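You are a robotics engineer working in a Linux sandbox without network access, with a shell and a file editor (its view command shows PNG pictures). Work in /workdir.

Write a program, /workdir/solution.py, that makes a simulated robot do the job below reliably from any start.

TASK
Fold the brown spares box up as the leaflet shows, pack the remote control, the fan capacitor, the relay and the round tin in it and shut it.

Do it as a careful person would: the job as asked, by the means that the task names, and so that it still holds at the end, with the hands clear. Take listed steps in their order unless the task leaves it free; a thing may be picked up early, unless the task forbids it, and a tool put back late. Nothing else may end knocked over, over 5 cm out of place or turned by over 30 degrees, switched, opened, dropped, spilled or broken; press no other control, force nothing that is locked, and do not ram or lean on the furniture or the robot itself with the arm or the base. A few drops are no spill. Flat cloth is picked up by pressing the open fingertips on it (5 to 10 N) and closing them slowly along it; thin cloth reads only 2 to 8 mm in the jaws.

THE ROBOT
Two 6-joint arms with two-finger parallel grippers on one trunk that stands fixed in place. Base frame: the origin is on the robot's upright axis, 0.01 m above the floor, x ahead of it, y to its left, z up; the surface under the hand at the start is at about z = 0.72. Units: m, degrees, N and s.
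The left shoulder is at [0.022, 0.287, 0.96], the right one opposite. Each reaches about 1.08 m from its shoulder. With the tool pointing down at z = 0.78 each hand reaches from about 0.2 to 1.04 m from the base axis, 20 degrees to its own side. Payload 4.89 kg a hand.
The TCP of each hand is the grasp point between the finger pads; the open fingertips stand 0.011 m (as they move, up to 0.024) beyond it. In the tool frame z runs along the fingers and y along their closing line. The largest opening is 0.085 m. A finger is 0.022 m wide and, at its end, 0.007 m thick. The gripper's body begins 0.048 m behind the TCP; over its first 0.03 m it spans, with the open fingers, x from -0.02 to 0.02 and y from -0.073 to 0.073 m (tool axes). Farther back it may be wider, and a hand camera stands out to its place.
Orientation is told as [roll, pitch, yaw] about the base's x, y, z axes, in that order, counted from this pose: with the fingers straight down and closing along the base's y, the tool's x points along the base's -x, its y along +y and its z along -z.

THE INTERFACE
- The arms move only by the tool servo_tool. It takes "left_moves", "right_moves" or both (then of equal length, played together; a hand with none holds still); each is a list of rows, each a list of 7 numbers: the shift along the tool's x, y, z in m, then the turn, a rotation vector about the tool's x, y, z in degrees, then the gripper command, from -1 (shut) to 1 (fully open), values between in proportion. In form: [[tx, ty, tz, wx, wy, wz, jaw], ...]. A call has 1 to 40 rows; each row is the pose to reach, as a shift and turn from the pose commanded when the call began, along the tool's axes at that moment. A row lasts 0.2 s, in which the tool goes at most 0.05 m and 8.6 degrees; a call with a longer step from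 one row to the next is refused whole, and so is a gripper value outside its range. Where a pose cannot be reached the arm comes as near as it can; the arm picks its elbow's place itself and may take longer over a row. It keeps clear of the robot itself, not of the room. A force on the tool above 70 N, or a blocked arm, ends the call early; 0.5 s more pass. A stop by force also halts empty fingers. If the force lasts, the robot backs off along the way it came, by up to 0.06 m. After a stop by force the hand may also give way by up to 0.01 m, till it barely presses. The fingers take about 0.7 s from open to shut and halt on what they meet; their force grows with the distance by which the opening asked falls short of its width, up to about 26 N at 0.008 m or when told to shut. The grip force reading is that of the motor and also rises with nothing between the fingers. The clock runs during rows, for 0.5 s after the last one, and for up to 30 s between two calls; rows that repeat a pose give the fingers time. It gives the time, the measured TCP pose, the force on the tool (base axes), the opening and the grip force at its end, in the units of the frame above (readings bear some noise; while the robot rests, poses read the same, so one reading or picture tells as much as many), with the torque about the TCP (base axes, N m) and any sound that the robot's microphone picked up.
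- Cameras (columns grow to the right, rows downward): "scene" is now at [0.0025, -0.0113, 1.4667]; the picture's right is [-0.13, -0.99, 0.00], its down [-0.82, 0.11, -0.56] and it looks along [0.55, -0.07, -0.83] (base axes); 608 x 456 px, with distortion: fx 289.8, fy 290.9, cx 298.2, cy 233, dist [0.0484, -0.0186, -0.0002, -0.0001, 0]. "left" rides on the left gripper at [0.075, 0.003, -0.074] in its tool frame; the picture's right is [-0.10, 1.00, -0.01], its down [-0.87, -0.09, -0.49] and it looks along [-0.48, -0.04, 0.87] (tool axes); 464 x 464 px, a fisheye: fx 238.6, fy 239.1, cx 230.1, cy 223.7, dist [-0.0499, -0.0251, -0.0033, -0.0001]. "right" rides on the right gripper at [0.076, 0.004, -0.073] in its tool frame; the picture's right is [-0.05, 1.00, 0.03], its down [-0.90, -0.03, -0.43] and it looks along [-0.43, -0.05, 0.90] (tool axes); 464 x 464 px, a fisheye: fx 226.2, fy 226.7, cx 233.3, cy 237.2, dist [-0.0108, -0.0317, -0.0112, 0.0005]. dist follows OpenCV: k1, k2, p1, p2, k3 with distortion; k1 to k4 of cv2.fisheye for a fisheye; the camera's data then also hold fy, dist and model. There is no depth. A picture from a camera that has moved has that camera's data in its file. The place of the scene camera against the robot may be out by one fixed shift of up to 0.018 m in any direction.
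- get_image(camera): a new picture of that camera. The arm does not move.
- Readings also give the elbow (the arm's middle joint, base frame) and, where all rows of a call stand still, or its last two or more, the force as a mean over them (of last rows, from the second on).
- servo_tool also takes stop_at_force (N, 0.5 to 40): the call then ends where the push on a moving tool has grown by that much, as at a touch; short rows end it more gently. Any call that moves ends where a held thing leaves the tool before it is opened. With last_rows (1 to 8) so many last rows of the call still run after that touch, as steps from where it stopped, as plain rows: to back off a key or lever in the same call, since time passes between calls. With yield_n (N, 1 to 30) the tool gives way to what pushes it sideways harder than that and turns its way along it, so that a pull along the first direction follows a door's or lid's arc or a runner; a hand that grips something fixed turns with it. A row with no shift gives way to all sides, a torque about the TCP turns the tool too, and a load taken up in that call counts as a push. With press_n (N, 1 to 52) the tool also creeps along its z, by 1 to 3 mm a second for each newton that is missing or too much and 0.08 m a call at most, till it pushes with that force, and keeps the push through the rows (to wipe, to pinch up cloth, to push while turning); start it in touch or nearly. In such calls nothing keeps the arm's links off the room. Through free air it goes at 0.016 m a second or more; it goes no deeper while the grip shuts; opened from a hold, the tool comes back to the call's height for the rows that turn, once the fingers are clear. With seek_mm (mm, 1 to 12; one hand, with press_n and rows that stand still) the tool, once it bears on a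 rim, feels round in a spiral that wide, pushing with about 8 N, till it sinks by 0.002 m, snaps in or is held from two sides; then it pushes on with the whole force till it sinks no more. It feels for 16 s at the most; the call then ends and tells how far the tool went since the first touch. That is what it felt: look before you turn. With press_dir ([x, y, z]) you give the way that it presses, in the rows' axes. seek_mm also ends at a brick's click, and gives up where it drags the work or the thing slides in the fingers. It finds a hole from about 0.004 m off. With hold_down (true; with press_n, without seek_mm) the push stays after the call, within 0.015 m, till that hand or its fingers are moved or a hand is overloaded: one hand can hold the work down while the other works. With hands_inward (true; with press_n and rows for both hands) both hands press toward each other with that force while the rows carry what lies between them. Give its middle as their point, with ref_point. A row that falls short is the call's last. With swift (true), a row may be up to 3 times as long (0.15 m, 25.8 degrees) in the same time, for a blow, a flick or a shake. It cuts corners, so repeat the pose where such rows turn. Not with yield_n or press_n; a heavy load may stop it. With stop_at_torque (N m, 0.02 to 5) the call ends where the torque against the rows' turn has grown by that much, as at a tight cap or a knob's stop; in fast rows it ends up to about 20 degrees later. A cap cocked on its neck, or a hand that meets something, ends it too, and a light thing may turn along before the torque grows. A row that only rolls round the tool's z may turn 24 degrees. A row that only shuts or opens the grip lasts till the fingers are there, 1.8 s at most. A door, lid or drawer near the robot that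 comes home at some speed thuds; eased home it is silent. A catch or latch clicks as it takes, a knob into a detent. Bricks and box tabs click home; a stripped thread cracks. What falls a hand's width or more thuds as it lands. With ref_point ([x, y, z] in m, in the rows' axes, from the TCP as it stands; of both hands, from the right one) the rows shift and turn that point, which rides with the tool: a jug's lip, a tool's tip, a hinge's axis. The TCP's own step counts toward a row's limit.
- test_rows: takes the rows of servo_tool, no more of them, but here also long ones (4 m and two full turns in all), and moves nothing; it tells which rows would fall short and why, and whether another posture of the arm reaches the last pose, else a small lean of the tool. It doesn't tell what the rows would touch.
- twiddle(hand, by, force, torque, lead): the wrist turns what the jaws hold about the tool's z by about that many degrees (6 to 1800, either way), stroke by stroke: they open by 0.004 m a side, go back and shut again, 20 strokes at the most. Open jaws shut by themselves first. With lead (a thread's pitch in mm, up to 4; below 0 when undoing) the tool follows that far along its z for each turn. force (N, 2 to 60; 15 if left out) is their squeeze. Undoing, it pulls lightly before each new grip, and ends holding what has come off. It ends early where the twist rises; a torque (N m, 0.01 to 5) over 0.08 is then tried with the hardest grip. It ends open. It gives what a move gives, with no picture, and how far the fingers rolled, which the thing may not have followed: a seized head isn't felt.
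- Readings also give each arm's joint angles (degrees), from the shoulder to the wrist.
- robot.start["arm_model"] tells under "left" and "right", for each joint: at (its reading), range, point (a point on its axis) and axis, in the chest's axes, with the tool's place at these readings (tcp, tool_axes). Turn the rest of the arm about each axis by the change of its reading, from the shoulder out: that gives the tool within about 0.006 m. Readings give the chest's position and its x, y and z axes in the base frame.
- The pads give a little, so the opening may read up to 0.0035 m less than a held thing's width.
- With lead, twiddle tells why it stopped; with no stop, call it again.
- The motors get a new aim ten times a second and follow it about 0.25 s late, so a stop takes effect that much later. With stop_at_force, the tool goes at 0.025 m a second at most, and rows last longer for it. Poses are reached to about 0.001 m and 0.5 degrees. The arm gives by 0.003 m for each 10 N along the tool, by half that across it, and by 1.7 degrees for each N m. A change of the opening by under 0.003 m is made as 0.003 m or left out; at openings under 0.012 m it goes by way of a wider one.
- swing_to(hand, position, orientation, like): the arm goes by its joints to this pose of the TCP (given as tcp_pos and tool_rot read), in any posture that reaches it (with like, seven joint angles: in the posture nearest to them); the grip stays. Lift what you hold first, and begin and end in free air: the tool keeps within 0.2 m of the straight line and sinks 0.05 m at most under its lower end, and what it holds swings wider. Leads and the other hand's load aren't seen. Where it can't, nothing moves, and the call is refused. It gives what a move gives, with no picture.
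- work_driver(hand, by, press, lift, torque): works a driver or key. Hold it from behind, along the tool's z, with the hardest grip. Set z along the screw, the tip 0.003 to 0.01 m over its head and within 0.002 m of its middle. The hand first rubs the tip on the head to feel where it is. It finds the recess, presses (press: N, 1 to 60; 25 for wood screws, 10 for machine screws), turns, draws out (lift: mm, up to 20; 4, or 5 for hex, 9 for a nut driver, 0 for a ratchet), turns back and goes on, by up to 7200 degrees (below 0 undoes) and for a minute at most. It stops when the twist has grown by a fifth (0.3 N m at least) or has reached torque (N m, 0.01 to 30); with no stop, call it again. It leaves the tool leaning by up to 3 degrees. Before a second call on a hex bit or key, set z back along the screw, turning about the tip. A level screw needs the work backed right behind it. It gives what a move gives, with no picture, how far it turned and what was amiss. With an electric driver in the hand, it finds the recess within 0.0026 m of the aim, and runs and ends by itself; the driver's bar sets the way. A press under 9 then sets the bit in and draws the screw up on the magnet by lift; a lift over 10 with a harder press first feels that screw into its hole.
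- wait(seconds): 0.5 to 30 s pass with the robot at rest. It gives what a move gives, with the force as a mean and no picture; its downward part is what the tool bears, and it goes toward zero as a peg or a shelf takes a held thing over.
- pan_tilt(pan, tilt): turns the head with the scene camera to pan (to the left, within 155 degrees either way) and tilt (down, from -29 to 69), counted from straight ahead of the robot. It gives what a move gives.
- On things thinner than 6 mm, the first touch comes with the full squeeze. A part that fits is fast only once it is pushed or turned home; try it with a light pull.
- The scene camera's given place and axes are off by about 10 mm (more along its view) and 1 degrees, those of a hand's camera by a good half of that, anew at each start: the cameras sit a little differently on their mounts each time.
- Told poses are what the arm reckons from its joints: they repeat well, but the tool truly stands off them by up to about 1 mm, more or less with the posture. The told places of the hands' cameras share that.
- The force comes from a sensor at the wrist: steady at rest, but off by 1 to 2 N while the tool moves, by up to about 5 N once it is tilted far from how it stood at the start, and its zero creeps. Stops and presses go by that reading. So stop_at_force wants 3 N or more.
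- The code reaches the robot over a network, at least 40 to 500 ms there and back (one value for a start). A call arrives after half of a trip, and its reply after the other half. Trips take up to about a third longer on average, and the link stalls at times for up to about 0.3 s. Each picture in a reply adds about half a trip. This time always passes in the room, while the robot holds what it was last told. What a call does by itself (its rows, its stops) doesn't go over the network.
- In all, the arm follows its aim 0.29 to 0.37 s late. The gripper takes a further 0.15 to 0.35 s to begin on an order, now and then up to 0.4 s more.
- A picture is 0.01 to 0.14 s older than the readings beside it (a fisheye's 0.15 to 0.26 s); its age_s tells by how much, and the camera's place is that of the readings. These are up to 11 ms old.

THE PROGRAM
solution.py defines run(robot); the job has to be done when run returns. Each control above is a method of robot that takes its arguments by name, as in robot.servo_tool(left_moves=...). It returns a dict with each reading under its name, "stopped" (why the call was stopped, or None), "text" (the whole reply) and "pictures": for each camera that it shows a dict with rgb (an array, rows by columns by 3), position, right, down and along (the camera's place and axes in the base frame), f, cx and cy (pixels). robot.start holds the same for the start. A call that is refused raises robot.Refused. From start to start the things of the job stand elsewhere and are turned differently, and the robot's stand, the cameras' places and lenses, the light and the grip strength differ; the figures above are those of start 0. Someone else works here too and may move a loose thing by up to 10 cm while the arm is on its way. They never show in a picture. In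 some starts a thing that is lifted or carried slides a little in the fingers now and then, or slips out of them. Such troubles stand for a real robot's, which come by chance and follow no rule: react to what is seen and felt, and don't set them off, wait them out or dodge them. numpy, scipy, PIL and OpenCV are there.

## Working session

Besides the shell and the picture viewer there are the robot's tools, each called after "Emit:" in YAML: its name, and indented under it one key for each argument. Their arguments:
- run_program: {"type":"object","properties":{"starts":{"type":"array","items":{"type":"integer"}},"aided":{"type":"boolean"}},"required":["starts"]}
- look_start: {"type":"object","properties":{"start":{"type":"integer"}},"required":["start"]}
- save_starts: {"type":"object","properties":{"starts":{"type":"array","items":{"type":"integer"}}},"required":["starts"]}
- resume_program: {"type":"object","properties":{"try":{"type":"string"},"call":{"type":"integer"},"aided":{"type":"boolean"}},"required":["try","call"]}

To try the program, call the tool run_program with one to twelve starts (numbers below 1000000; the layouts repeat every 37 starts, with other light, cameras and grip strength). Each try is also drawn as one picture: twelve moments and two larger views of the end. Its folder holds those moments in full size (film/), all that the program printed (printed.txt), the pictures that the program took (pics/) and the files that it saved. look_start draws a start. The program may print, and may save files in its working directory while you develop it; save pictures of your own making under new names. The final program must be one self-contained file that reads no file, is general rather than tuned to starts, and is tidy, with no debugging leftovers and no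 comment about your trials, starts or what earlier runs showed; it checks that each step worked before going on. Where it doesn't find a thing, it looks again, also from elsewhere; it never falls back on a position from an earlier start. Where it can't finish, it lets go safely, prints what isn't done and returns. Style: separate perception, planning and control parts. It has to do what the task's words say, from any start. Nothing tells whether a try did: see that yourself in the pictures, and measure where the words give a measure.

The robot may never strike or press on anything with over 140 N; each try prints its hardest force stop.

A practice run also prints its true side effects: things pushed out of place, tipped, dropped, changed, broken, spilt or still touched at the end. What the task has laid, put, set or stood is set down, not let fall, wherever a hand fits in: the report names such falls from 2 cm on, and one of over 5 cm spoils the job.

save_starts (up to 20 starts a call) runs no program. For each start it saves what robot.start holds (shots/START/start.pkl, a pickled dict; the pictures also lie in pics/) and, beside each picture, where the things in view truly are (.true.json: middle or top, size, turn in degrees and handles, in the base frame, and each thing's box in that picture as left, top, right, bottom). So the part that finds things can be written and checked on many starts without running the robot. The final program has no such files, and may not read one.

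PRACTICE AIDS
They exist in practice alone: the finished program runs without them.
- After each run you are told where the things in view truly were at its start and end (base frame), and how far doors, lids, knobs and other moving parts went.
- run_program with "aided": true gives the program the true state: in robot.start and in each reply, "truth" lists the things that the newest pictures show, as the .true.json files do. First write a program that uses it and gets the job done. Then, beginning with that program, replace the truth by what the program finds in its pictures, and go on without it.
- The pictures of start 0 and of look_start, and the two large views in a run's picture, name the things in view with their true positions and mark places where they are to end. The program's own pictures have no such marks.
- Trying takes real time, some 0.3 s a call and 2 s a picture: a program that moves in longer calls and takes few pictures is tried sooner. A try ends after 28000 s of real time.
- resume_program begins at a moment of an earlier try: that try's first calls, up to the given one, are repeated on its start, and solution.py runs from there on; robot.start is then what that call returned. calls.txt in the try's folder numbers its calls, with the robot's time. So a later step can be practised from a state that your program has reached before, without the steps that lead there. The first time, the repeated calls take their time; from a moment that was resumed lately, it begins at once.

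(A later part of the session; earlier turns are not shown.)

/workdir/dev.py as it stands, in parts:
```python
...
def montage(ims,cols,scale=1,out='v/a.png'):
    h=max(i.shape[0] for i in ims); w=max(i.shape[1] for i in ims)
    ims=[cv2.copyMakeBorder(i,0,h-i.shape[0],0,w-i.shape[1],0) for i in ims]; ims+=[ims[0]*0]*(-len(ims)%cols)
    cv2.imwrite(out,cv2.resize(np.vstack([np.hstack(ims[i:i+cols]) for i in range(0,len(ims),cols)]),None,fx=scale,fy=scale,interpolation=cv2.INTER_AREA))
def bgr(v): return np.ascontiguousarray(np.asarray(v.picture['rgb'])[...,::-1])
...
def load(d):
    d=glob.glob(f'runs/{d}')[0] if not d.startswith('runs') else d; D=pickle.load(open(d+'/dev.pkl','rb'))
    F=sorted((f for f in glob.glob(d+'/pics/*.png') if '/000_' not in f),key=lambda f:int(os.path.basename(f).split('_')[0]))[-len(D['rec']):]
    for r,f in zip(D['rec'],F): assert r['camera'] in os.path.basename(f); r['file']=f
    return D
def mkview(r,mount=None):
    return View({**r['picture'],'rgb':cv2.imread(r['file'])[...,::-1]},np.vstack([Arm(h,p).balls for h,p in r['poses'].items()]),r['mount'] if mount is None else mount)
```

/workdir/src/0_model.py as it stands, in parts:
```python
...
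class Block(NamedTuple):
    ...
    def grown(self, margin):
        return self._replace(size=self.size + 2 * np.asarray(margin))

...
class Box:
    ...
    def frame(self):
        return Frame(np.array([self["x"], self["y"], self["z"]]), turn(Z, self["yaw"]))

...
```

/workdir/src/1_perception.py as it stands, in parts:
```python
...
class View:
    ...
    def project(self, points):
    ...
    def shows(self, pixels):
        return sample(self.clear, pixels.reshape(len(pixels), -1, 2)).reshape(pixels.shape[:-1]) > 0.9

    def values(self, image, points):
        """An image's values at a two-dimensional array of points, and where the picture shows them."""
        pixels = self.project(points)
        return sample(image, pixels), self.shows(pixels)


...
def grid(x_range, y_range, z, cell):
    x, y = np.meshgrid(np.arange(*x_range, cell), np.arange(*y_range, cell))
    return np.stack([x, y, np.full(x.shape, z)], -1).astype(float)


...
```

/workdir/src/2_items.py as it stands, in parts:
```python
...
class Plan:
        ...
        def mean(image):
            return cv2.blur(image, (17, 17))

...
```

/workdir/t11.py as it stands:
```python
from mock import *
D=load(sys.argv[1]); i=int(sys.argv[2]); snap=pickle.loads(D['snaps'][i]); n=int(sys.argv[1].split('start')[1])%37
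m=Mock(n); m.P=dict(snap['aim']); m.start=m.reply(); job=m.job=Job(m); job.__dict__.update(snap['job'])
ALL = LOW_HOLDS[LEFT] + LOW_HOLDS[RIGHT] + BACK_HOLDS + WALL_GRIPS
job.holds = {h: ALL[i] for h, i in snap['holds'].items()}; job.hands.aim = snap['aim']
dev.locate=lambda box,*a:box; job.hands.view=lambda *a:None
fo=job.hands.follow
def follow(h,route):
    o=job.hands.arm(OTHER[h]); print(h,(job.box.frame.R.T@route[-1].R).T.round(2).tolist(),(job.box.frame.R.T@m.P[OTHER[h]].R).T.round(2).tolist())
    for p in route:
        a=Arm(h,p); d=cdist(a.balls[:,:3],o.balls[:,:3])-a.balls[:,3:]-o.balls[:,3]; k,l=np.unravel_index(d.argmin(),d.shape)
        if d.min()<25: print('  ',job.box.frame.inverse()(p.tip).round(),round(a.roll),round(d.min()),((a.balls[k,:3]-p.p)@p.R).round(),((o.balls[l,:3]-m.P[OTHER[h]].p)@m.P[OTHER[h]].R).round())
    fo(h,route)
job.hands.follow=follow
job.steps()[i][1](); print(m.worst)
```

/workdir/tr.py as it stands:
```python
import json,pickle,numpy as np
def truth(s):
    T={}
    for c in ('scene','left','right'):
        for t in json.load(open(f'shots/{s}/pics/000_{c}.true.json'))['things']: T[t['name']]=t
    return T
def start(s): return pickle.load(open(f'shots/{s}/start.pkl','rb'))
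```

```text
truly, at the start (base frame, m): brown spares box middle [0.759, 0.044, 0.736], turned -50.0 degrees; remote control middle [0.494, -0.225, 0.748], turned 145.0 degrees; brown spares box inside top [0.76, 0.046, 0.738], turned -50.0 degrees; fan capacitor middle [0.509, -0.102, 0.749], turned -102.0 degrees; relay middle [0.456, -0.136, 0.75], turned 129.0 degrees; round tin middle [0.423, -0.183, 0.749], turned 55.0 degrees; brown spares box left front ear middle [0.606, 0.077, 0.736], turned to -0.0 degrees (shut 90.0, open 0.0); brown spares box left side middle [0.681, 0.139, 0.736], turned to 0.0 degrees (shut 90.0, open 0.0); brown spares box right front ear middle [0.763, -0.112, 0.736], turned to -0.0 degrees (shut 90.0, open 0.0); blue picking tray middle [0.483, -0.171, 0.741], turned -50.0 degrees; brown spares box left back ear middle [0.756, 0.201, 0.736], turned to 0.0 degrees (shut 90.0, open 0.0); brown spares box front wall middle [0.683, -0.018, 0.736], turned to -0.0 degrees (shut 90.0, open 0.0); brown spares box wall top middle [0.661, -0.037, 0.736], turned to -0.0 degrees (shut 90.0, open 0.0); brown spares box inner wall middle [0.638, -0.056, 0.736], turned to -0.0 degrees (shut 90.0, open 0.0); brown spares box right side middle [0.838, -0.05, 0.736], turned to 0.0 degrees (shut 90.0, open 0.0); brown spares box back wall middle [0.835, 0.107, 0.736], turned to -0.0 degrees (shut 90.0, open 0.0)
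truly, at the end (base frame, m): brown spares box middle [0.747, 0.056, 0.736], turned 9.0 degrees; remote control middle [0.742, 0.095, 0.747], turned 99.0 degrees; brown spares box inside top [0.747, 0.058, 0.738], turned 9.0 degrees; fan capacitor middle [0.7, 0.026, 0.748], turned -80.0 degrees; relay middle [0.748, 0.034, 0.749], turned 99.0 degrees; round tin middle [0.807, 0.042, 0.748], turned 65.0 degrees; blue picking tray middle [0.483, -0.171, 0.741], turned -50.0 degrees; brown spares box right back ear middle [0.803, 0.135, 0.763], turned to 89.5 degrees (shut 90.0, open 0.0); brown spares box right lid wing middle [0.835, 0.074, 0.77], turned to 97.0 degrees (shut 90.0, open 0.0); brown spares box back wall middle [0.735, 0.128, 0.763], turned to 87.6 degrees (shut 90.0, open 0.0); brown spares box left side middle [0.652, 0.04, 0.763], turned to 89.3 degrees (shut 90.0, open 0.0); brown spares box left lid wing middle [0.657, 0.045, 0.769], turned to 92.6 degrees (shut 90.0, open 0.0); brown spares box right side middle [0.843, 0.072, 0.763], turned to 89.3 degrees (shut 90.0, open 0.0); brown spares box lid middle [0.746, 0.063, 0.789], turned to 92.4 degrees (shut 90.0, open 0.0); brown spares box wall top middle [0.758, -0.012, 0.79], turned to 84.0 degrees (shut 90.0, open 0.0); brown spares box left back ear middle [0.67, 0.113, 0.763], turned to 89.5 degrees (shut 90.0, open 0.0)
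truly, parts that move: brown spares box left front ear turns from 90 (shut) to 0 (open) degrees: -0 at the start, -24.8 to 148.1 on the way, 89.6 at the end; brown spares box left side turns from 90 (shut) to 0 (open) degrees: 0 at the start, 0 to 145.1 on the way, 89.3 at the end; brown spares box right front ear turns from 90 (shut) to 0 (open) degrees: -0 at the start, -23.8 to 144.8 on the way, 89.6 at the end; brown spares box left back ear turns from 90 (shut) to 0 (open) degrees: 0 at the start, -24.7 to 159.9 on the way, 89.5 at the end; brown spares box front wall turns from 90 (shut) to 0 (open) degrees: -0 at the start, -0 to 93.2 on the way, 89.5 at the end; brown spares box wall top turns from 90 (shut) to 0 (open) degrees: -0 at the start, -0.5 to 89.6 on the way, 84 at the end; brown spares box inner wall turns from 90 (shut) to 0 (open) degrees: -0 at the start, -0 to 121.3 on the way, 95.2 at the end; brown spares box right side turns from 90 (shut) to 0 (open) degrees: 0 at the start, 0 to 144.7 on the way, 89.3 at the end

start 9: the program ran to its end; ended at 1073 s after 506 calls; force stops 0; side effects: none; picture: runs/061_start9/film.png
truly, at the start (base frame, m): brown spares box middle [0.771, 0.213, 0.728], turned -34.0 degrees; remote control middle [0.549, -0.065, 0.741], turned 124.0 degrees; brown spares box inside top [0.772, 0.214, 0.73], turned -34.0 degrees; fan capacitor middle [0.555, 0.025, 0.741], turned 38.0 degrees; relay middle [0.422, -0.029, 0.742], turned 153.0 degrees; round tin middle [0.501, -0.017, 0.741], turned -132.0 degrees; blue picking tray middle [0.516, -0.022, 0.733], turned -51.0 degrees; brown spares box left side middle [0.669, 0.282, 0.728], turned to 0.0 degrees (shut 90.0, open 0.0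); brown spares box left back ear middle [0.723, 0.362, 0.728], turned to 0.0 degrees (shut 90.0, open 0.0); brown spares box left front ear middle [0.614, 0.201, 0.728], turned to -0.0 degrees (shut 90.0, open 0.0); brown spares box left lid wing middle [0.786, 0.437, 0.728], turned to 0.0 degrees (shut 90.0, open 0.0); brown spares box inner wall middle [0.683, 0.082, 0.728], turned to -0.0 degrees (shut 90.0, open 0.0); brown spares box back wall middle [0.826, 0.294, 0.728], turned to -0.0 degrees (shut 90.0, open 0.0); brown spares box wall top middle [0.699, 0.106, 0.728], turned to -0.0 degrees (shut 90.0, open 0.0); brown spares box front wall middle [0.716, 0.131, 0.728], turned to -0.0 degrees (shut 90.0, open 0.0); brown spares box lid middle [0.878, 0.371, 0.728], turned to 0.0 degrees (shut 90.0, open 0.0)
truly, at the end (base frame, m): brown spares box middle [0.783, 0.228, 0.728], turned 11.0 degrees; remote control middle [0.775, 0.266, 0.739], turned 101.0 degrees; brown spares box inside top [0.782, 0.23, 0.73], turned 11.0 degrees; fan capacitor middle [0.731, 0.197, 0.74], turned 101.0 degrees; relay middle [0.785, 0.207, 0.741], turned 101.0 degrees; round tin middle [0.842, 0.217, 0.739], turned -122.0 degrees; blue picking tray middle [0.516, -0.022, 0.733], turned -51.0 degrees; brown spares box right back ear middle [0.836, 0.308, 0.755], turned to 89.5 degrees (shut 90.0, open 0.0); brown spares box back wall middle [0.769, 0.3, 0.755], turned to 87.7 degrees (shut 90.0, open 0.0); brown spares box right lid wing middle [0.871, 0.25, 0.761], turned to 93.6 degrees (shut 90.0, open 0.0); brown spares box right side middle [0.878, 0.247, 0.755], turned to 89.4 degrees (shut 90.0, open 0.0); brown spares box left side middle [0.688, 0.21, 0.755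], turned to 89.4 degrees (shut 90.0, open 0.0); brown spares box left lid wing middle [0.692, 0.215, 0.761], turned to 92.5 degrees (shut 90.0, open 0.0); brown spares box lid middle [0.781, 0.235, 0.781], turned to 93.1 degrees (shut 90.0, open 0.0); brown spares box wall top middle [0.796, 0.161, 0.782], turned to 83.2 degrees (shut 90.0, open 0.0); brown spares box left back ear middle [0.703, 0.283, 0.755], turned to 89.5 degrees (shut 90.0, open 0.0)
truly, parts that move: brown spares box left side turns from 90 (shut) to 0 (open) degrees: 0 at the start, 0 to 145.9 on the way, 89.4 at the end; brown spares box left back ear turns from 90 (shut) to 0 (open) degrees: 0 at the start, -27.3 to 156.2 on the way, 89.5 at the end; brown spares box left front ear turns from 90 (shut) to 0 (open) degrees: -0 at the start, -27.3 to 144.2 on the way, 89.6 at the end; brown spares box left lid wing turns from 90 (shut) to 0 (open) degrees: 0 at the start, -0.3 to 157.8 on the way, 92.5 at the end; brown spares box inner wall turns from 90 (shut) to 0 (open) degrees: -0 at the start, -0 to 121.3 on the way, 96 at the end; brown spares box back wall turns from 90 (shut) to 0 (open) degrees: -0 at the start, -1.7 to 90.5 on the way, 87.7 at the end; brown spares box wall top turns from 90 (shut) to 0 (open) degrees: -0 at the start, -0.2 to 90.4 on the way, 83.2 at the end; brown spares box front wall turns from 90 (shut) to 0 (open) degrees: -0 at the start, -0 to 93.1 on the way, 89.5 at the end
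```

```bash
cd /workdir; cp -r src src_061; for d in runs/061*; do echo "== $d $(grep 'ALL DONE' $d/log.txt)"; grep -E 'ITEMS|CONFIRM|PRINT|CRASH' $d/log.txt | sed 's/remote control/rem/;s/fan capacitor/cap/;s/round tin/tin/;s/CONFIRM/C/' | tr '\n' ' ' | cut -c1-620; echo; grep -o '!!.*' $d/log.txt | sed 's/[0-9.]\+/N/g' | cut -c1-90 | sort | uniq -c | sort -rn | awk '{$1=$1};1' | tr '\n' '|'; echo; done
```

```text
== runs/061_start1 ALL DONE t=1269/1943
PRINT fold up the front wall: the box is not to be seen  ITEMS37 rem:(-0.4 -0.9 0.5 -0.3 -0.6 -2.3) cap:(-2.0 0.3 -0.1 -0.1 -3.7 -2.1) relay:(-0.0 -0.3 -2.4 0.1 1.9 1.9) tin:(0.4 1.1 0.1 -70.0 0.7 0.7)  C38 rem:(0.1 2.0 0.9 0.2 -2.4 -7.8)  C40 cap:(-0.4 -1.0 -0.4 -0.4 -2.4 -1.2)  C42 relay:(1.0 -1.3 -2.1 -0.4 0.6 0.8)  C44 tin:(0.1 0.6 1.0 -70.0 -3.0 -3.0) 

6 !! right hand out of reach, approached as far as the arm can: row N (row N: the arm would|4 !! stopped in row N (left hand): the force on the tool changed by as much as was asked; th|3 !! stopped in row N (right hand): the held thing left the tool; the commanded pose is now|3 !! stopped in row N (left hand): the held thing left the tool; the commanded pose is now t|1 !! heard: click, click|
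== runs/061_start2 ALL DONE t=1060/1952
 ITEMS36 rem:(-1.4 1.0 0.8 -0.4 0.2 1.0) cap:(2.7 -2.0 0.1 -0.2 -2.7 -1.4) relay:(0.1 2.7 -1.2 0.4 1.0 0.6) tin:(-0.2 -2.7 0.7 -33.0 1.4 1.4)  C37 rem:(0.7 0.4 1.0 -0.9 -0.7 -1.9)  C39 cap:(-0.6 -1.8 0.2 -1.0 -3.3 -1.8)  C41 relay:(-2.1 -0.2 -1.0 0.5 0.3 0.0)  C43 tin:(-0.7 -2.0 1.4 -33.0 -1.5 -1.5) 

3 !! stopped in row N (right hand): the force on the tool changed by as much as was asked; t|2 !! stopped in row N (right hand): the held thing left the tool; the commanded pose is now|1 !! stopped in row N (left hand): the force on the tool changed by as much as was asked; th|1 !! heard: click, click|
== runs/061_start21 ALL DONE t=1033/1702
 ITEMS34 rem:(2.3 1.0 -1.0 -0.0 -0.9 -1.1) cap:(-2.2 -0.1 1.3 -0.6 -4.3 -3.3) relay:(-0.8 -1.7 -0.1 0.1 0.4 0.6) tin:(-0.7 -1.1 0.9 -72.0 -2.3 -2.3)  C35 rem:(1.4 1.6 -0.9 0.3 -1.6 -3.5)  C37 cap:(-0.7 -0.9 0.5 -0.8 -0.7 -0.7)  C39 relay:None PRINT pack the relay: the relay isn't where it was  ITEMS44 relay:(-0.7 -0.0 0.2 0.2 -0.5 -0.2) tin:(-0.6 0.0 0.9 -72.0 -2.1 -2.1)  C45 relay:(-0.3 -2.6 0.2 0.1 -0.7 -0.3)  C47 tin:(-0.9 -0.8 1.1 -72.0 -3.0 -3.0) 

4 !! stopped in row N (right hand): the force on the tool changed by as much as was asked; t|1 !! stopped in row N (right hand): the held thing left the tool; the commanded pose is now|1 !! stopped in row N (left hand): the held thing left the tool; the commanded pose is now t|1 !! heard: click, click|
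== runs/061_start26 ALL DONE t=956/1561
 ITEMS35 rem:(-0.2 -1.4 -0.7 0.4 -0.7 -0.5) cap:(0.8 0.1 1.0 -0.6 -2.0 -0.8) relay:(0.2 0.1 -0.6 0.0 0.9 2.1) tin:(-0.6 2.1 1.2 -34.0 -0.9 -0.9)  C36 rem:(0.6 -1.3 -0.5 0.6 -1.6 -3.3)  C38 cap:(-1.1 -0.1 1.2 -0.9 -2.9 -1.5)  C40 relay:(0.4 -0.9 -0.5 -0.7 0.6 1.8)  C42 tin:(0.4 -0.5 1.5 -34.0 -2.0 -2.0) 

4 !! stopped in row N (right hand): the force on the tool changed by as much as was asked; t|2 !! stopped in row N (left hand): the held thing left the tool; the commanded pose is now t|1 !! stopped in row N (right hand): the held thing left the tool; the commanded pose is now|1 !! heard: click, click|
== runs/061_start3 ALL DONE t=1042/1704
 ITEMS34 rem:(-0.5 -0.2 -0.6 -0.0 -0.8 -1.9) cap:(-1.3 -0.1 0.4 1.2 -2.5 -1.0) relay:(-0.1 0.5 -1.4 0.7 1.3 1.1) tin:(-0.5 -0.3 1.0 43.0 0.3 0.3)  C35 rem:(-1.6 0.3 -0.6 -0.6 -0.7 -1.7)  C37 cap:(-1.8 0.6 0.5 0.8 -2.9 -1.3)  C39 relay:(0.9 -0.9 -1.1 0.2 0.3 0.2)  C41 tin:(1.7 -1.4 1.9 43.0 -3.5 -3.5) 

4 !! stopped in row N (right hand): the force on the tool changed by as much as was asked; t|2 !! stopped in row N (left hand): the held thing left the tool; the commanded pose is now t|1 !! heard: click, click|
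== runs/061_start5 ALL DONE t=989/1692
 ITEMS35 rem:(-0.1 -0.3 -0.1 0.0 -0.8 -1.0) cap:(-0.2 1.2 0.2 -0.4 -1.5 0.0) relay:(0.3 0.1 -2.2 -0.8 0.2 -0.3) tin:(-1.5 0.9 0.3 -23.0 -0.2 -0.2)  C36 rem:(1.2 -1.8 0.2 -0.2 -2.1 -5.0)  C38 cap:(-1.5 2.7 0.3 0.8 -2.1 -0.4)  C40 relay:(-1.2 2.4 -2.1 -0.4 -0.1 -0.5)  C42 tin:(0.0 1.0 0.7 -23.0 -1.6 -1.6) 

4 !! stopped in row N (right hand): the force on the tool changed by as much as was asked; t|1 !! stopped in row N (right hand): the held thing left the tool; the commanded pose is now|1 !! stopped in row N (left hand): the held thing left the tool; the commanded pose is now t|1 !! stopped in row N (left hand): the force on the tool changed by as much as was asked; th|1 !! heard: click, click|
== runs/061_start6 ALL DONE t=1060/1755
 ITEMS34 rem:(-0.7 -2.2 -0.4 0.9 -2.8 -8.1) cap:(-1.7 0.4 0.4 1.0 -2.6 -0.7) relay:(0.1 0.9 0.0 -0.5 0.4 0.5) tin:(0.0 -0.3 -0.9 61.0 0.3 0.3)  C35 rem:(-1.3 -2.7 -0.4 0.9 -2.5 -7.0)  C37 cap:None PRINT pack the cap: the fan capacitor isn't where it was  ITEMS42 cap:(1.4 0.1 0.2 -0.6 -1.4 0.1) relay:(-0.4 1.6 0.0 -0.1 0.4 0.5) tin:(-0.2 1.6 -1.1 61.0 1.0 1.0)  C43 cap:(-1.8 1.0 0.5 0.3 -2.8 -0.9)  C45 relay:(-0.9 2.2 0.1 -1.4 0.1 0.2)  C47 tin:(-1.2 -1.3 -0.4 61.0 -2.0 -2.0) 

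3 !! stopped in row N (right hand): the force on the tool changed by as much as was asked; t|2 !! stopped in row N (left hand): the held thing left the tool; the commanded pose is now t|1 !! stopped in row N (left hand): the force on the tool changed by as much as was asked; th|1 !! heard: click, click|
== runs/061_start7 ALL DONE t=1514/2349
PRINT fold in the lid's left wing: the right hand has no free way  ITEMS40 rem:(1.9 -0.4 -0.1 -0.5 -0.5 -2.0) cap:(-0.4 -1.4 0.6 0.2 -3.9 -2.5) relay:(-0.8 -1.3 -1.9 0.5 0.1 -0.1) tin:(1.8 -0.8 0.3 6.0 -2.6 -2.6)  C41 rem:(-1.1 -1.5 0.0 -0.7 -1.1 -3.7)  C43 cap:(0.1 -2.0 -0.0 0.3 -0.9 -0.3)  C45 relay:(0.9 -0.7 -1.7 0.0 -0.7 -0.8)  C47 tin:(-0.1 0.2 0.3 6.0 -2.9 -2.9) 

4 !! stopped in row N (left hand): the force on the tool changed by as much as was asked; th|2 !! stopped in row N (right hand): the held thing left the tool; the commanded pose is now|2 !! stopped in row N (left hand): the held thing left the tool; the commanded pose is now t|1 !! heard: click, click|
== runs/061_start8 ALL DONE t=978/1637
 ITEMS36 rem:(1.0 -1.4 0.5 -0.2 -0.8 -1.8) cap:(0.2 -0.6 1.6 -0.4 -3.2 -1.2) relay:(1.1 -0.3 -0.2 -0.1 0.3 0.3) tin:(-0.7 1.1 -0.1 -55.0 -2.0 -2.0)  C37 rem:(0.7 -0.8 0.6 -0.6 -1.5 -4.0)  C39 relay:(1.1 -1.2 0.2 -0.4 -1.0 -0.8)  C41 cap:(0.1 0.8 1.1 0.3 -1.0 0.4)  C43 tin:(2.0 -0.1 -0.7 -55.0 0.5 0.5) 

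4 !! stopped in row N (right hand): the force on the tool changed by as much as was asked; t|1 !! stopped in row N (right hand): the held thing left the tool; the commanded pose is now|1 !! heard: click, click|
== runs/061_start9 ALL DONE t=1066/1779
 ITEMS36 rem:(-1.2 -1.3 -2.2 0.0 -0.9 -1.2) cap:(-0.7 -1.3 -1.2 -0.5 -3.0 -2.4) relay:(-1.1 0.3 -2.0 0.1 0.7 0.6) tin:(-1.6 1.4 -1.5 -48.0 1.6 1.6)  C37 rem:(0.2 0.3 -2.0 -0.2 -1.7 -3.8)  C39 cap:(-0.6 0.4 -1.3 -0.4 -2.6 -2.0)  C41 relay:(0.0 1.2 -1.6 -0.8 -0.8 -0.7)  C43 tin:(-1.6 -0.6 -1.1 -48.0 -0.2 -0.2) 

4 !! stopped in row N (left hand): the force on the tool changed by as much as was asked; th|1 !! stopped in row N (right hand): the held thing left the tool; the commanded pose is now|1 !! heard: click, click|
```

View /workdir/runs/061_start7/film.png

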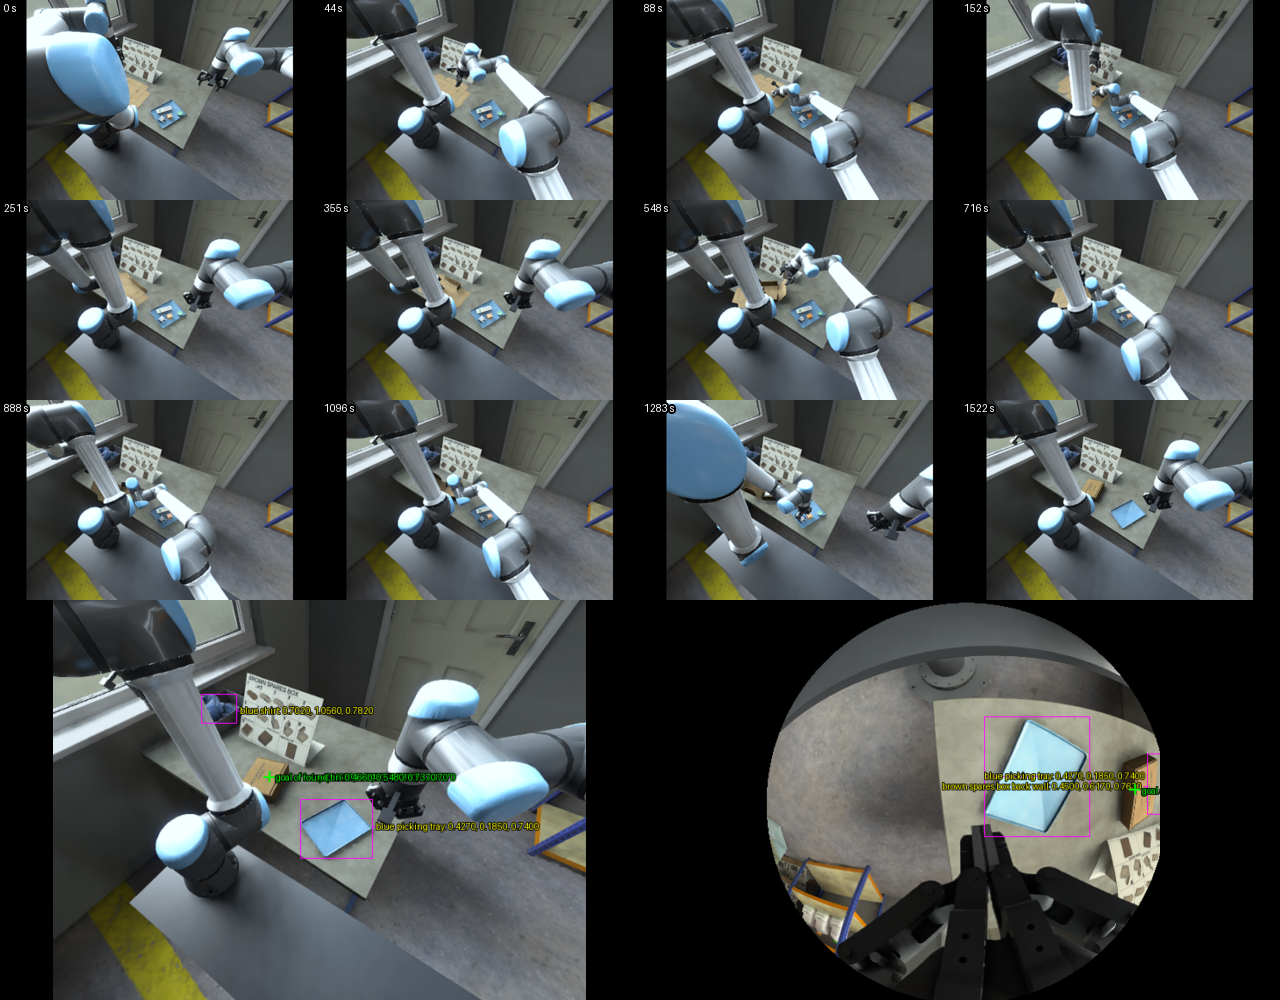

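```bash
cd /workdir && ./L 061_start1 5 5 | cut -c1-330 | head -50; python3 t11.py 061_start7 10 2>&1 | tail -15 | cut -c1-200
cat > lf.py <<'E'
from dev import *
ims=[]
for d in sorted(glob.glob('runs/061*'))+sorted(glob.glob('runs/060*'))[:2]:
    D=load(d); pl=pickle.loads(D['snaps'][1])['job']['planner']; B=pl.obstacles[0].grown(-12)
    g=grid((-220,220),(-160,160),0,.9); P=B.frame(np.stack([g[...,2]-55,-g[...,0],-g[...,1]],-1)); best=None
    for r in D['rec']:
        v=mkview(r); q=v.project(P[::20,::20]); s=v.shows(q); a=np.abs(np.diff(q,axis=0)[:,1:,0]*np.diff(q,axis=1)[1:,:,1]-np.diff(q,axis=0)[:,1:,1]*np.diff(q,axis=1)[1:,:,0]); sc=s.mean()**6*np.median(a)
        if best is None or sc>best[0]: best=(sc,v)
    ims.append(best[1].values(bgr(best[1]),P)[0])
montage(ims,4,1)
E
python3 lf.py
```

```text
STEP 5 fold up the front wall call=150 t=338/538
  151 L(2.2 46.0 7.6) press_n=2 
  152 L(2.2 46.1 21.5) 
  153 L(2.4 45.8 78.4) 
  154 L(-114.6 365.6 264.6) 
  155 R(2.1 -71.4 132.4)w85.1 
  156 R(45.5 -89.6 129.4)w85.1 
 LOOK16 err(0.2 1.5 -0.8 0.1) 
  159 R(45.5 -89.6 129.5)w85.1 
  160 R(-29.0 -72.3 92.2)w30.4 
  161 R(-68.3 -69.3 79.3)w30.4 
  162 R(-67.8 -69.4 17.4)w30.4 
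  163 R(-67.8 -69.4 17.4)w30.4 
  164 R(-67.7 -70.4 16.6)w2.9 
  165 R(-68.5 -62.9 13.1)w2.9F(-2.4 -0.4 3.9) LS=80 LFE=83 FW=43 BW=-2 moved(-2.9 -14.0 2.8) tilt44 
  166 seconds=1 tilt44 
  167 R(-68.4 -72.6 17.0)w2.9 LS=82 FW=20 BW=0 moved(-0.4 21.8 1.0) 
  168 R(-68.4 -72.7 17.2)w30.1 
  169 R(-68.6 -72.9 79.1)w30.1 
  170 R(-22.5 -126.8 172.8)w85.1 
 LOOK17 err(-0.4 0.5 -0.8 -0.3) LFE=85/82 FW:19.0
  173 R(-22.6 -126.8 172.6)w85.1 
  174 R(-97.4 0.9 79.5)w30.4 
  175 R(-97.2 0.9 11.1)w30.4 
  176 R(-97.2 0.9 11.1)w30.4 
  177 R(-96.5 1.5 10.6)w3.2 LS=90 FW=19 
  178 R(-96.5 1.1 10.7)w2.9 moved(-19.2 -7.8 -17.2) 
  179 R(-96.5 0.8 11.4)w30.1 LS=87 
  180 R(-96.4 0.4 25.8)w30.1 
  181 L(-173.3 336.8 264.5) 
  182 L(1.0 46.0 79.3) 
  183 L(-0.3 46.0 9.8) 
  184 L(-0.3 45.9 9.9) 
  185 L(0.0 46.2 7.0)F(-0.0 -3.7 13.2) press_n=12.0 
  186 L(0.0 46.4 6.8)F(-0.7 -6.9 30.9) press_n=30 
  187 R(-96.5 0.4 75.1)w30.1 !! right hand out of reach, approached as far as the arm can: row 3 (row 3: the arm would meet the other arm; short by 0.004 m and 0.0 degrees)
  188 R(-96.7 -0.0 75.2)w30.1 !! right hand out of reach, approached as far as the arm can: row 1 (row 1: the arm would meet the other arm; short by 0.004 m and 0.0 degrees)
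  189 R(-96.6 -0.2 75.2)w30.1 !! right hand out of reach, approached as far as the arm can: row 1 (row 1: the arm would meet the other arm; short by 0.004 m and 0.0 degrees)
  190 R(-96.6 -0.2 75.2)w30.1 !! right hand out of reach, approached as far as the arm can: row 1 (row 1: the arm would meet the other arm; short by 0.004 m and 0.0 degrees)
  191 R(-96.8 -0.2 75.2)w30.1 !! right hand out of reach, approached as far as the arm can: row 1 (row 1: the arm would meet the other arm; short by 0.004 m and 0.0 degrees)
  192 R(-96.9 -0.2 75.2)w30.1 !! right hand out of reach, approached as far as the arm can: row 1 (row 1: the arm would meet the other arm; short by 0.004 m and 0.0 degrees)
PRINT fold up the front wall: the box is not to be seen
  193 R(-96.3 -1.2 77.6)w30.1 
  194 R(-96.8 -1.3 78.0)w38.1 
  195 R(-96.9 -26.8 132.5)w38.1 
  196 L(-0.4 45.3 7.6) press_n=2 
  197 L(-0.5 45.4 21.9) 
  198 L(0.0 45.4 78.4) 
  199 L(0.6 46.3 78.3) 
  200 L(-0.9 44.9 11.1) 
   [141. 206. 133.] -54 9 [ 426. -211.  156.] [ -91.   41. -242.]
   [141. 206. 133.] -54 9 [ 426. -211.  156.] [ -91.   41. -242.]
left [[-0.45, 0.77, 0.45], [0.89, 0.44, 0.14], [-0.08, 0.46, -0.88]] [[0.86, -0.01, 0.51], [-0.0, -1.0, -0.01], [0.51, 0.0, -0.86]]
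   [123. 198. 141.] -55 9 [ 402. -200.  169.] [ -91.   41. -242.]
   [123. 198. 141.] -55 9 [ 402. -200.  169.] [ -91.   41. -242.]
   [120. 193. 153.] -55 9 [ 388. -227.  149.] [ -91.   41. -242.]
   [115. 181. 158.] -55 9 [ 373. -250.  131.] [ -91.   41. -242.]
   [111. 168. 163.] -54 9 [ 358. -271.  114.] [-114.   51. -242.]
   [106. 156. 168.] -54 9 [ 342. -290.   98.] [-114.   51. -242.]
   [101. 144. 173.] -54 10 [ 326. -307.   84.] [-114.   51. -242.]
   [ 97. 131. 178.] -54 11 [ 310. -323.   70.] [-114.   51. -242.]
   [ 92. 119. 183.] -54 14 [ 295. -337.   59.] [-114.   51. -242.]
   [ 88. 107. 189.] -54 17 [ 280. -350.   48.] [-114.   51. -242.]
   [ 83.  95. 194.] -54 21 [ 265. -363.   40.] [-114.   51. -242.]
{'gap': np.float64(8.59203891666229), 'far': np.float64(189.93839504691198), 'near': np.float64(189.51499296070796), 'roll': np.float64(25.713717786005617), 'leaf': np.float64(217.42958320734095), 'bi
```

View /workdir/v/a.png

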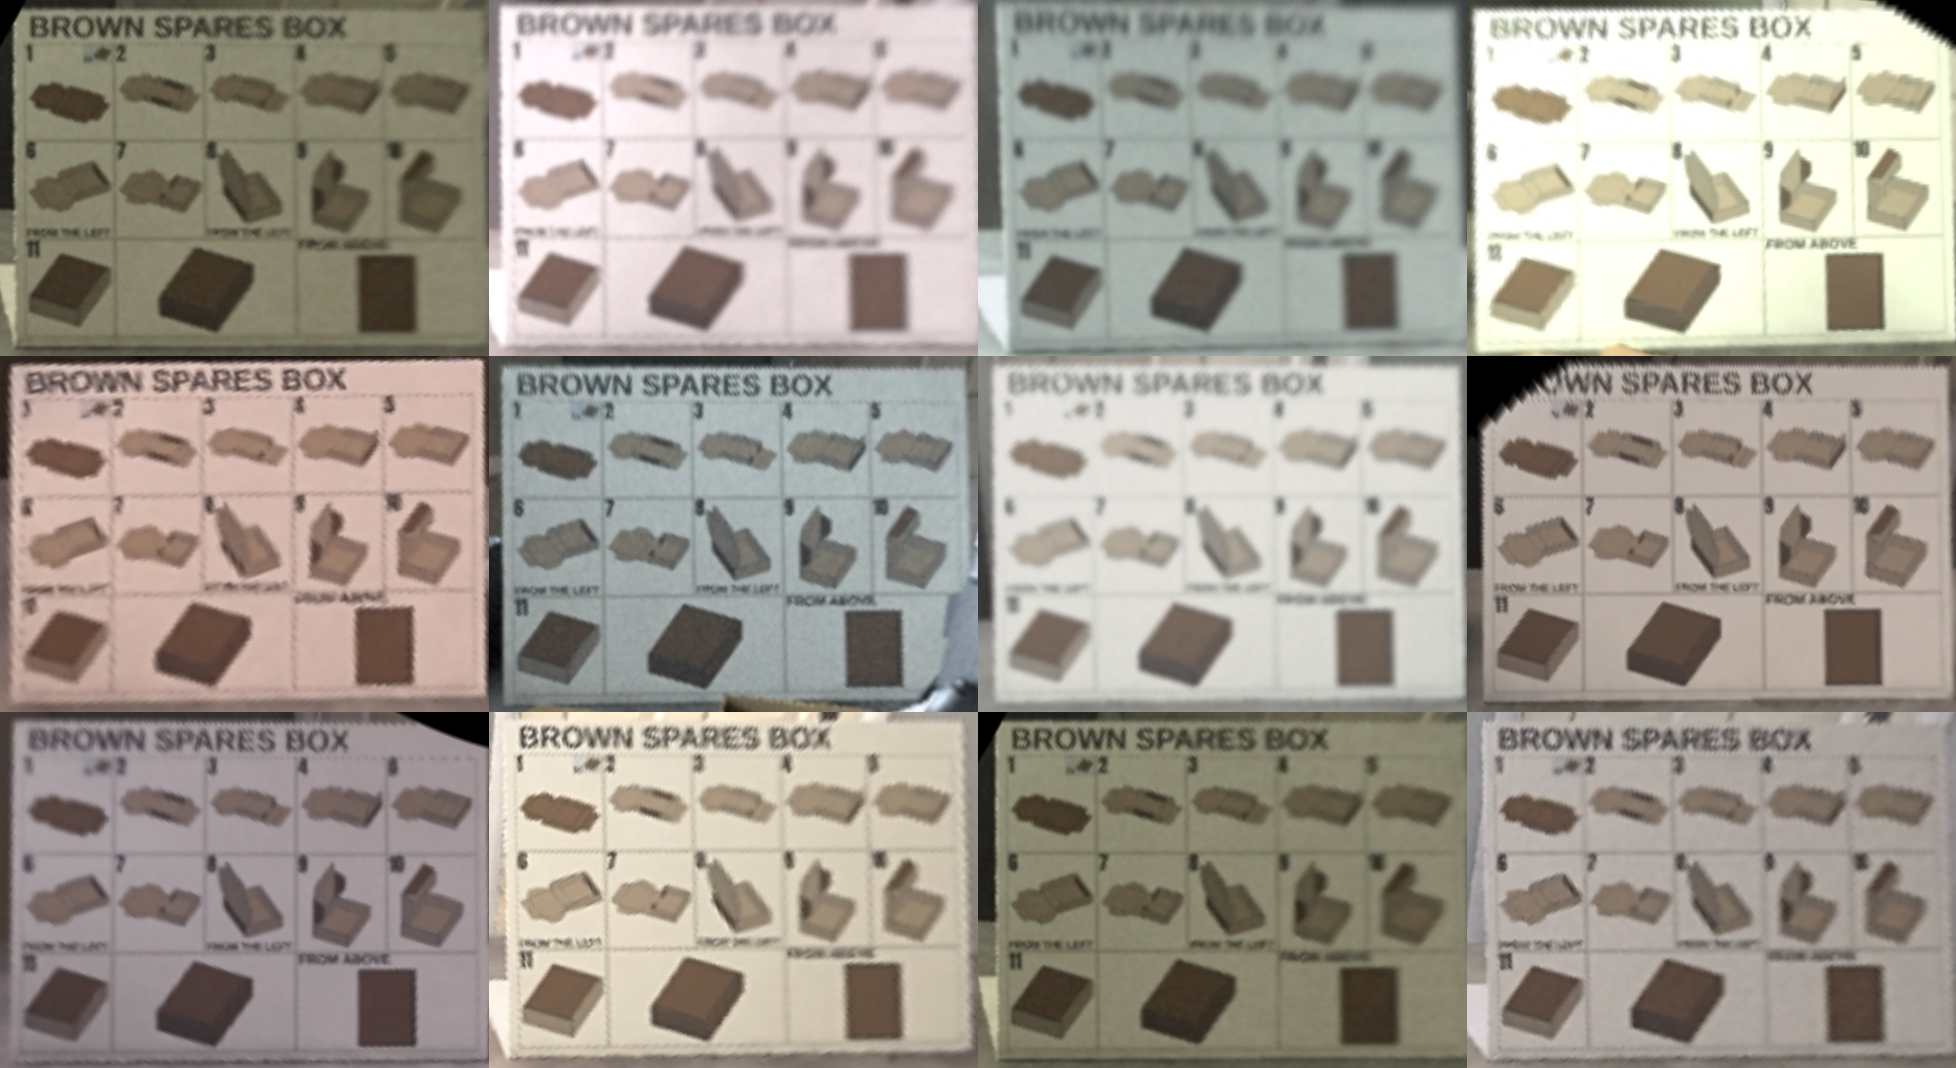

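```bash
cd /workdir && ./L 061_start7 10 10 | cut -c1-170 | head -42; grep STEP runs/061_start7/log.txt | cut -d' ' -f2,8- | sed 's/.*t=//' | tr '\n' ' '; echo; for d in runs/061*; do grep -h ' LOOK' $d/log.txt | awk -v d=$d '{ if ($2=="None") print d,$0; else {gsub(/err\(/,"",$2); gsub(/\)/,"",$5); if ($2*$2+$3*$3>5 || $5*$5>1) print d,$0}}' | cut -c1-140; done
```

```text
STEP 10 fold in the lid's right wing call=326 t=830/1331
  327 L(111.2 133.6 222.7)w84.8 
  328 L(142.3 219.1 134.2)w30.5F(0.9 1.0 3.4) 
  329 L(141.9 218.9 134.7)w30.5F(0.8 0.9 3.4) 
  330 L(123.0 180.6 99.9)w12.3F(1.6 1.4 3.1) 
  331 L(122.8 180.5 99.5)w2.8F(1.7 1.2 3.0) 
  332 L(81.5 160.9 121.2)w2.8F(3.0 1.7 1.5) RW=110 
  334 L(106.1 162.2 119.8)w2.8 RW=62 
  335 L(106.5 162.0 119.9)w24.9 RW=60 
  336 L(115.0 188.8 166.6)w24.9 
  337 L(114.9 188.8 166.6)w24.9 
  338 L(82.7 67.2 240.9)w85.1 
 LOOK29 err(0.5 0.7 -0.3 0.0)  RW:60.1
  341 L(82.6 67.0 240.9)w85.1 
  342 L(141.9 206.2 132.6)w28.8F(0.8 1.5 2.9) 
  343 L(140.4 177.3 106.2)w28.8F(1.0 1.7 3.2) 
  344 L(93.7 169.3 108.8)w36.7F(4.6 0.3 1.7) RW=109 moved(-0.6 1.7 0.7) 
  345 L(79.7 169.7 105.6)w20.4F(3.6 0.4 2.5) RW=142 !! stopped in row 5 (left hand): the held thing left the tool; the commanded pose is now the measured one
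  346 L(74.8 172.5 100.6)w12.9F(4.5 2.3 4.5) RW=160 
  347 seconds=6 IW=91 
  348 L(129.4 195.2 140.7)w47.9F(0.8 1.3 3.2) RW=94 
  349 L(129.6 195.1 140.6)w47.9F(0.9 0.9 3.0) 
  350 L(58.7 20.8 226.2)w84.8 
  351 Fr(-3.2 0.2 25.5) seconds=0.5 
 LOOK30 err(0.3 1.1 -0.3 -0.1)  RW:95.7
 END True err(0.3 1.1 -0.3 -0.1) 
0 58/73 154/236 220/359 305/480 397/613 542/811 665/999 727/1106 770/1195 830/1331 900/1515 1052/1755 1145/1898 1243/2013 15 1358/2148 17 
runs/061_start1 LOOK22 0.8 2.3 -0.8 0.2
runs/061_start1 LOOK33 0.2 5.7 -0.8 -0.1 WT=90/85 IW=90/94 RBE=93/91 FL=66/63
runs/061_start1 LOOK39 0.7 6.2 -0.8 0.0 WT=90/85 IW=90/94 RBE=93/91 FL=67/63
runs/061_start1 LOOK41 0.9 5.9 -0.8 -0.1 WT=90/85 IW=90/94 RBE=93/91 FL=67/63
runs/061_start1 LOOK43 0.8 6.2 -0.8 -0.1 WT=90/85 IW=90/94 RBE=93/91 BW=41/39 FL=67/63
runs/061_start2 LOOK12 -3.0 -3.0 0.1 -0.0 RS=89/86
runs/061_start2 LOOK13 -1.7 -2.1 0.1 0.0 RS=87/83 RFE=85/82 RFE:85.2
runs/061_start2 LOOK15 -2.7 -2.0 0.1 -0.1 LFE=82/85 RFE=86/82 LFE:82.5
runs/061_start2 LOOK16 -1.8 -2.6 0.1 -0.1 LFE=83/85 RFE=86/82
runs/061_start2 LOOK38 -2.3 0.1 0.1 -0.3 WT=90/85 IW=90/94 LBE=95/92
runs/061_start2 LOOK40 -3.0 0.2 0.1 -0.3 WT=90/85 IW=90/94 LBE=95/92
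runs/061_start21 LOOK9 1.1 2.1 0.0 0.0
runs/061_start21 LOOK13 1.1 2.4 0.0 -0.4 RS=83/80 RFE:83.4
runs/061_start21 LOOK15 -0.2 2.6 0.0 0.0
runs/061_start21 LOOK16 1.1 2.0 0.0 -0.4 RFE=83/79 FW:18.9
runs/061_start21 LOOK17 0.4 2.3 0.0 -0.7 RFE=83/79
runs/061_start21 LOOK18 1.9 2.7 0.0 -0.2 RS=82/80 RFE=83/94 FW:50.4
runs/061_start21 LOOK21 1.1 2.4 0.0 -0.2 IW=90/92 RBE=95/92 RBE:94.6
runs/061_start21 LOOK30 2.6 -0.2 0.0 -0.1 WT=90/85 IW=90/94 LBE=94/90 RBE=95/92
runs/061_start21 LOOK36 2.5 -0.3 0.0 0.0 WT=90/85 IW=90/94 LBE=94/90 RBE=95/92
runs/061_start21 LOOK38 2.2 1.8 0.0 0.6 WT=90/85 IW=90/94 LBE=94/90 RBE=95/92
runs/061_start21 LOOK46 2.0 1.2 0.0 0.5 WT=90/85 IW=90/94 LBE=94/90 RBE=94/92
runs/061_start26 LOOK10 -1.9 1.2 -0.3 -0.2 RS:85.4
runs/061_start26 LOOK44 0.3 -6.6 -0.3 0.5 WT=90/85 IW=90/94 LBE=93/90 RBE=94/90 LID=90/92 LW=97/93 FL=90/87 LID:89.6
runs/061_start3 LOOK40 1.9 -1.3 -0.3 0.3 WT=90/85 IW=90/95
runs/061_start3 LOOK43 0.4 -3.3 -0.3 0.3 WT=90/85 IW=90/95 LBE=93/90 LID=89/93 RW=98/96 FL=90/86 LID:89.4
runs/061_start5 LOOK10 -1.7 1.5 -0.5 -0.3 RS:85.5
runs/061_start6 LOOK10 -1.6 2.5 -0.5 -0.1 RS:84.5
runs/061_start6 LOOK22 -1.4 2.7 -0.5 -0.2 LBE=96/92 LBE:95.5
runs/061_start8 LOOK45 0.8 -2.2 0.6 -0.2 WT=90/84 IW=90/95 LBE=93/90 LID=90/92 FL=90/87 LID:90.4
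runs/061_start9 LOOK22 2.7 -0.1 -1.2 0.1 RBE:90.3
runs/061_start9 LOOK28 2.1 -3.0 -1.2 0.3 WT=90/87 IW=90/94 BW=40/42 LW:56.4
runs/061_start9 LOOK31 1.5 -1.9 -1.2 0.0 WT=90/86 IW=90/94 FL:61.2
```

```bash
cd /workdir && cat show.py; python3 show.py 061_start1:33,39 061_start2:12 061_start26:44 061_start9:28 061_start21:18;  ./L 061_start7 11 11 | cut -c1-150 | head -32
```

```text
"""show.py RUN:idx[,idx] ... : overlay of the true box"""
from dev import *
ims=[]
for a in sys.argv[1:]:
    d,I=a.split(':'); D=load(d)
    for i in map(int,I.split(',')):
        r=D['rec'][i]; im=draw(r['true'] or r['belief'],mkview(r)) if not os.environ.get('RAW') else cv2.resize(cv2.imread(r['file']),None,fx=2,fy=2); cv2.putText(im,f'{d}:{i}',(5,25),0,.9,(0,255,255),2); ims.append(im)
montage(ims,min(len(ims),3 if len(ims)<7 else 4),.7 if len(ims)<4 else .55 if len(ims)<7 else .45)
STEP 11 fold in the lid's left wing call=352 t=900/1515
  353 L(59.6 20.4 227.1)w84.8 
  354 L(-141.1 219.5 133.5)w30.5 
  355 L(-141.9 219.2 133.5)w30.5 
  356 L(-123.1 180.6 98.6)w12.3 
  357 L(-123.5 180.5 99.0)w2.8F(1.4 1.6 3.0) 
  358 L(-81.7 161.2 120.6)w3.1 LW=109 
  360 L(-106.8 162.8 119.3)w2.8 LW=62 
  361 L(-106.7 162.6 119.2)w24.9 LW=59 
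  362 L(-116.2 189.7 165.5)w24.9 
  363 L(-116.5 189.7 165.4)w24.9 
  364 L(-72.3 199.6 237.0)w84.8 
 LOOK31 err(2.2 -0.2 -0.3 0.0) IW=90/92 LW:57.8
  367 R(0.3 -68.3 7.7)w9.5F(-0.4 2.1 2.6) press_n=2 
  368 R(0.4 -72.8 8.1)w30.5F(0.6 0.2 3.1) WT=87 
  369 R(-0.1 -72.4 22.4)w30.5 moved(-0.5 1.7 -0.6) 
  370 L(-74.8 197.1 237.5)w84.8 
  371 L(183.0 361.2 265.0) 
  372 R(1.0 -73.3 79.8)w30.5 
  373 R(-93.7 -4.0 80.0)w30.5 
  374 R(-93.8 -2.8 11.4)w30.5 
  375 R(-93.8 -2.7 11.5)w30.5 
  376 R(-96.7 -1.8 10.9)w2.8 LS=90 BW=40 moved(3.0 0.2 0.6) 
  377 R(-96.5 -1.8 10.7)w2.8 moved(-12.2 -2.7 -6.2) 
  378 R(-96.4 -2.1 11.3)w30.0 
  379 R(-96.5 -2.0 26.2)w30.0 
  380 L(155.1 380.9 265.1) 
  381 L(155.1 380.9 265.1) 
PRINT fold in the lid's left wing: the right hand has no free way
  382 R(-96.4 -3.0 29.1)w30.0 
  383 R(-96.5 -3.3 30.0)w38.1 
  384 R(-96.9 -29.0 84.3)w38.1 
```

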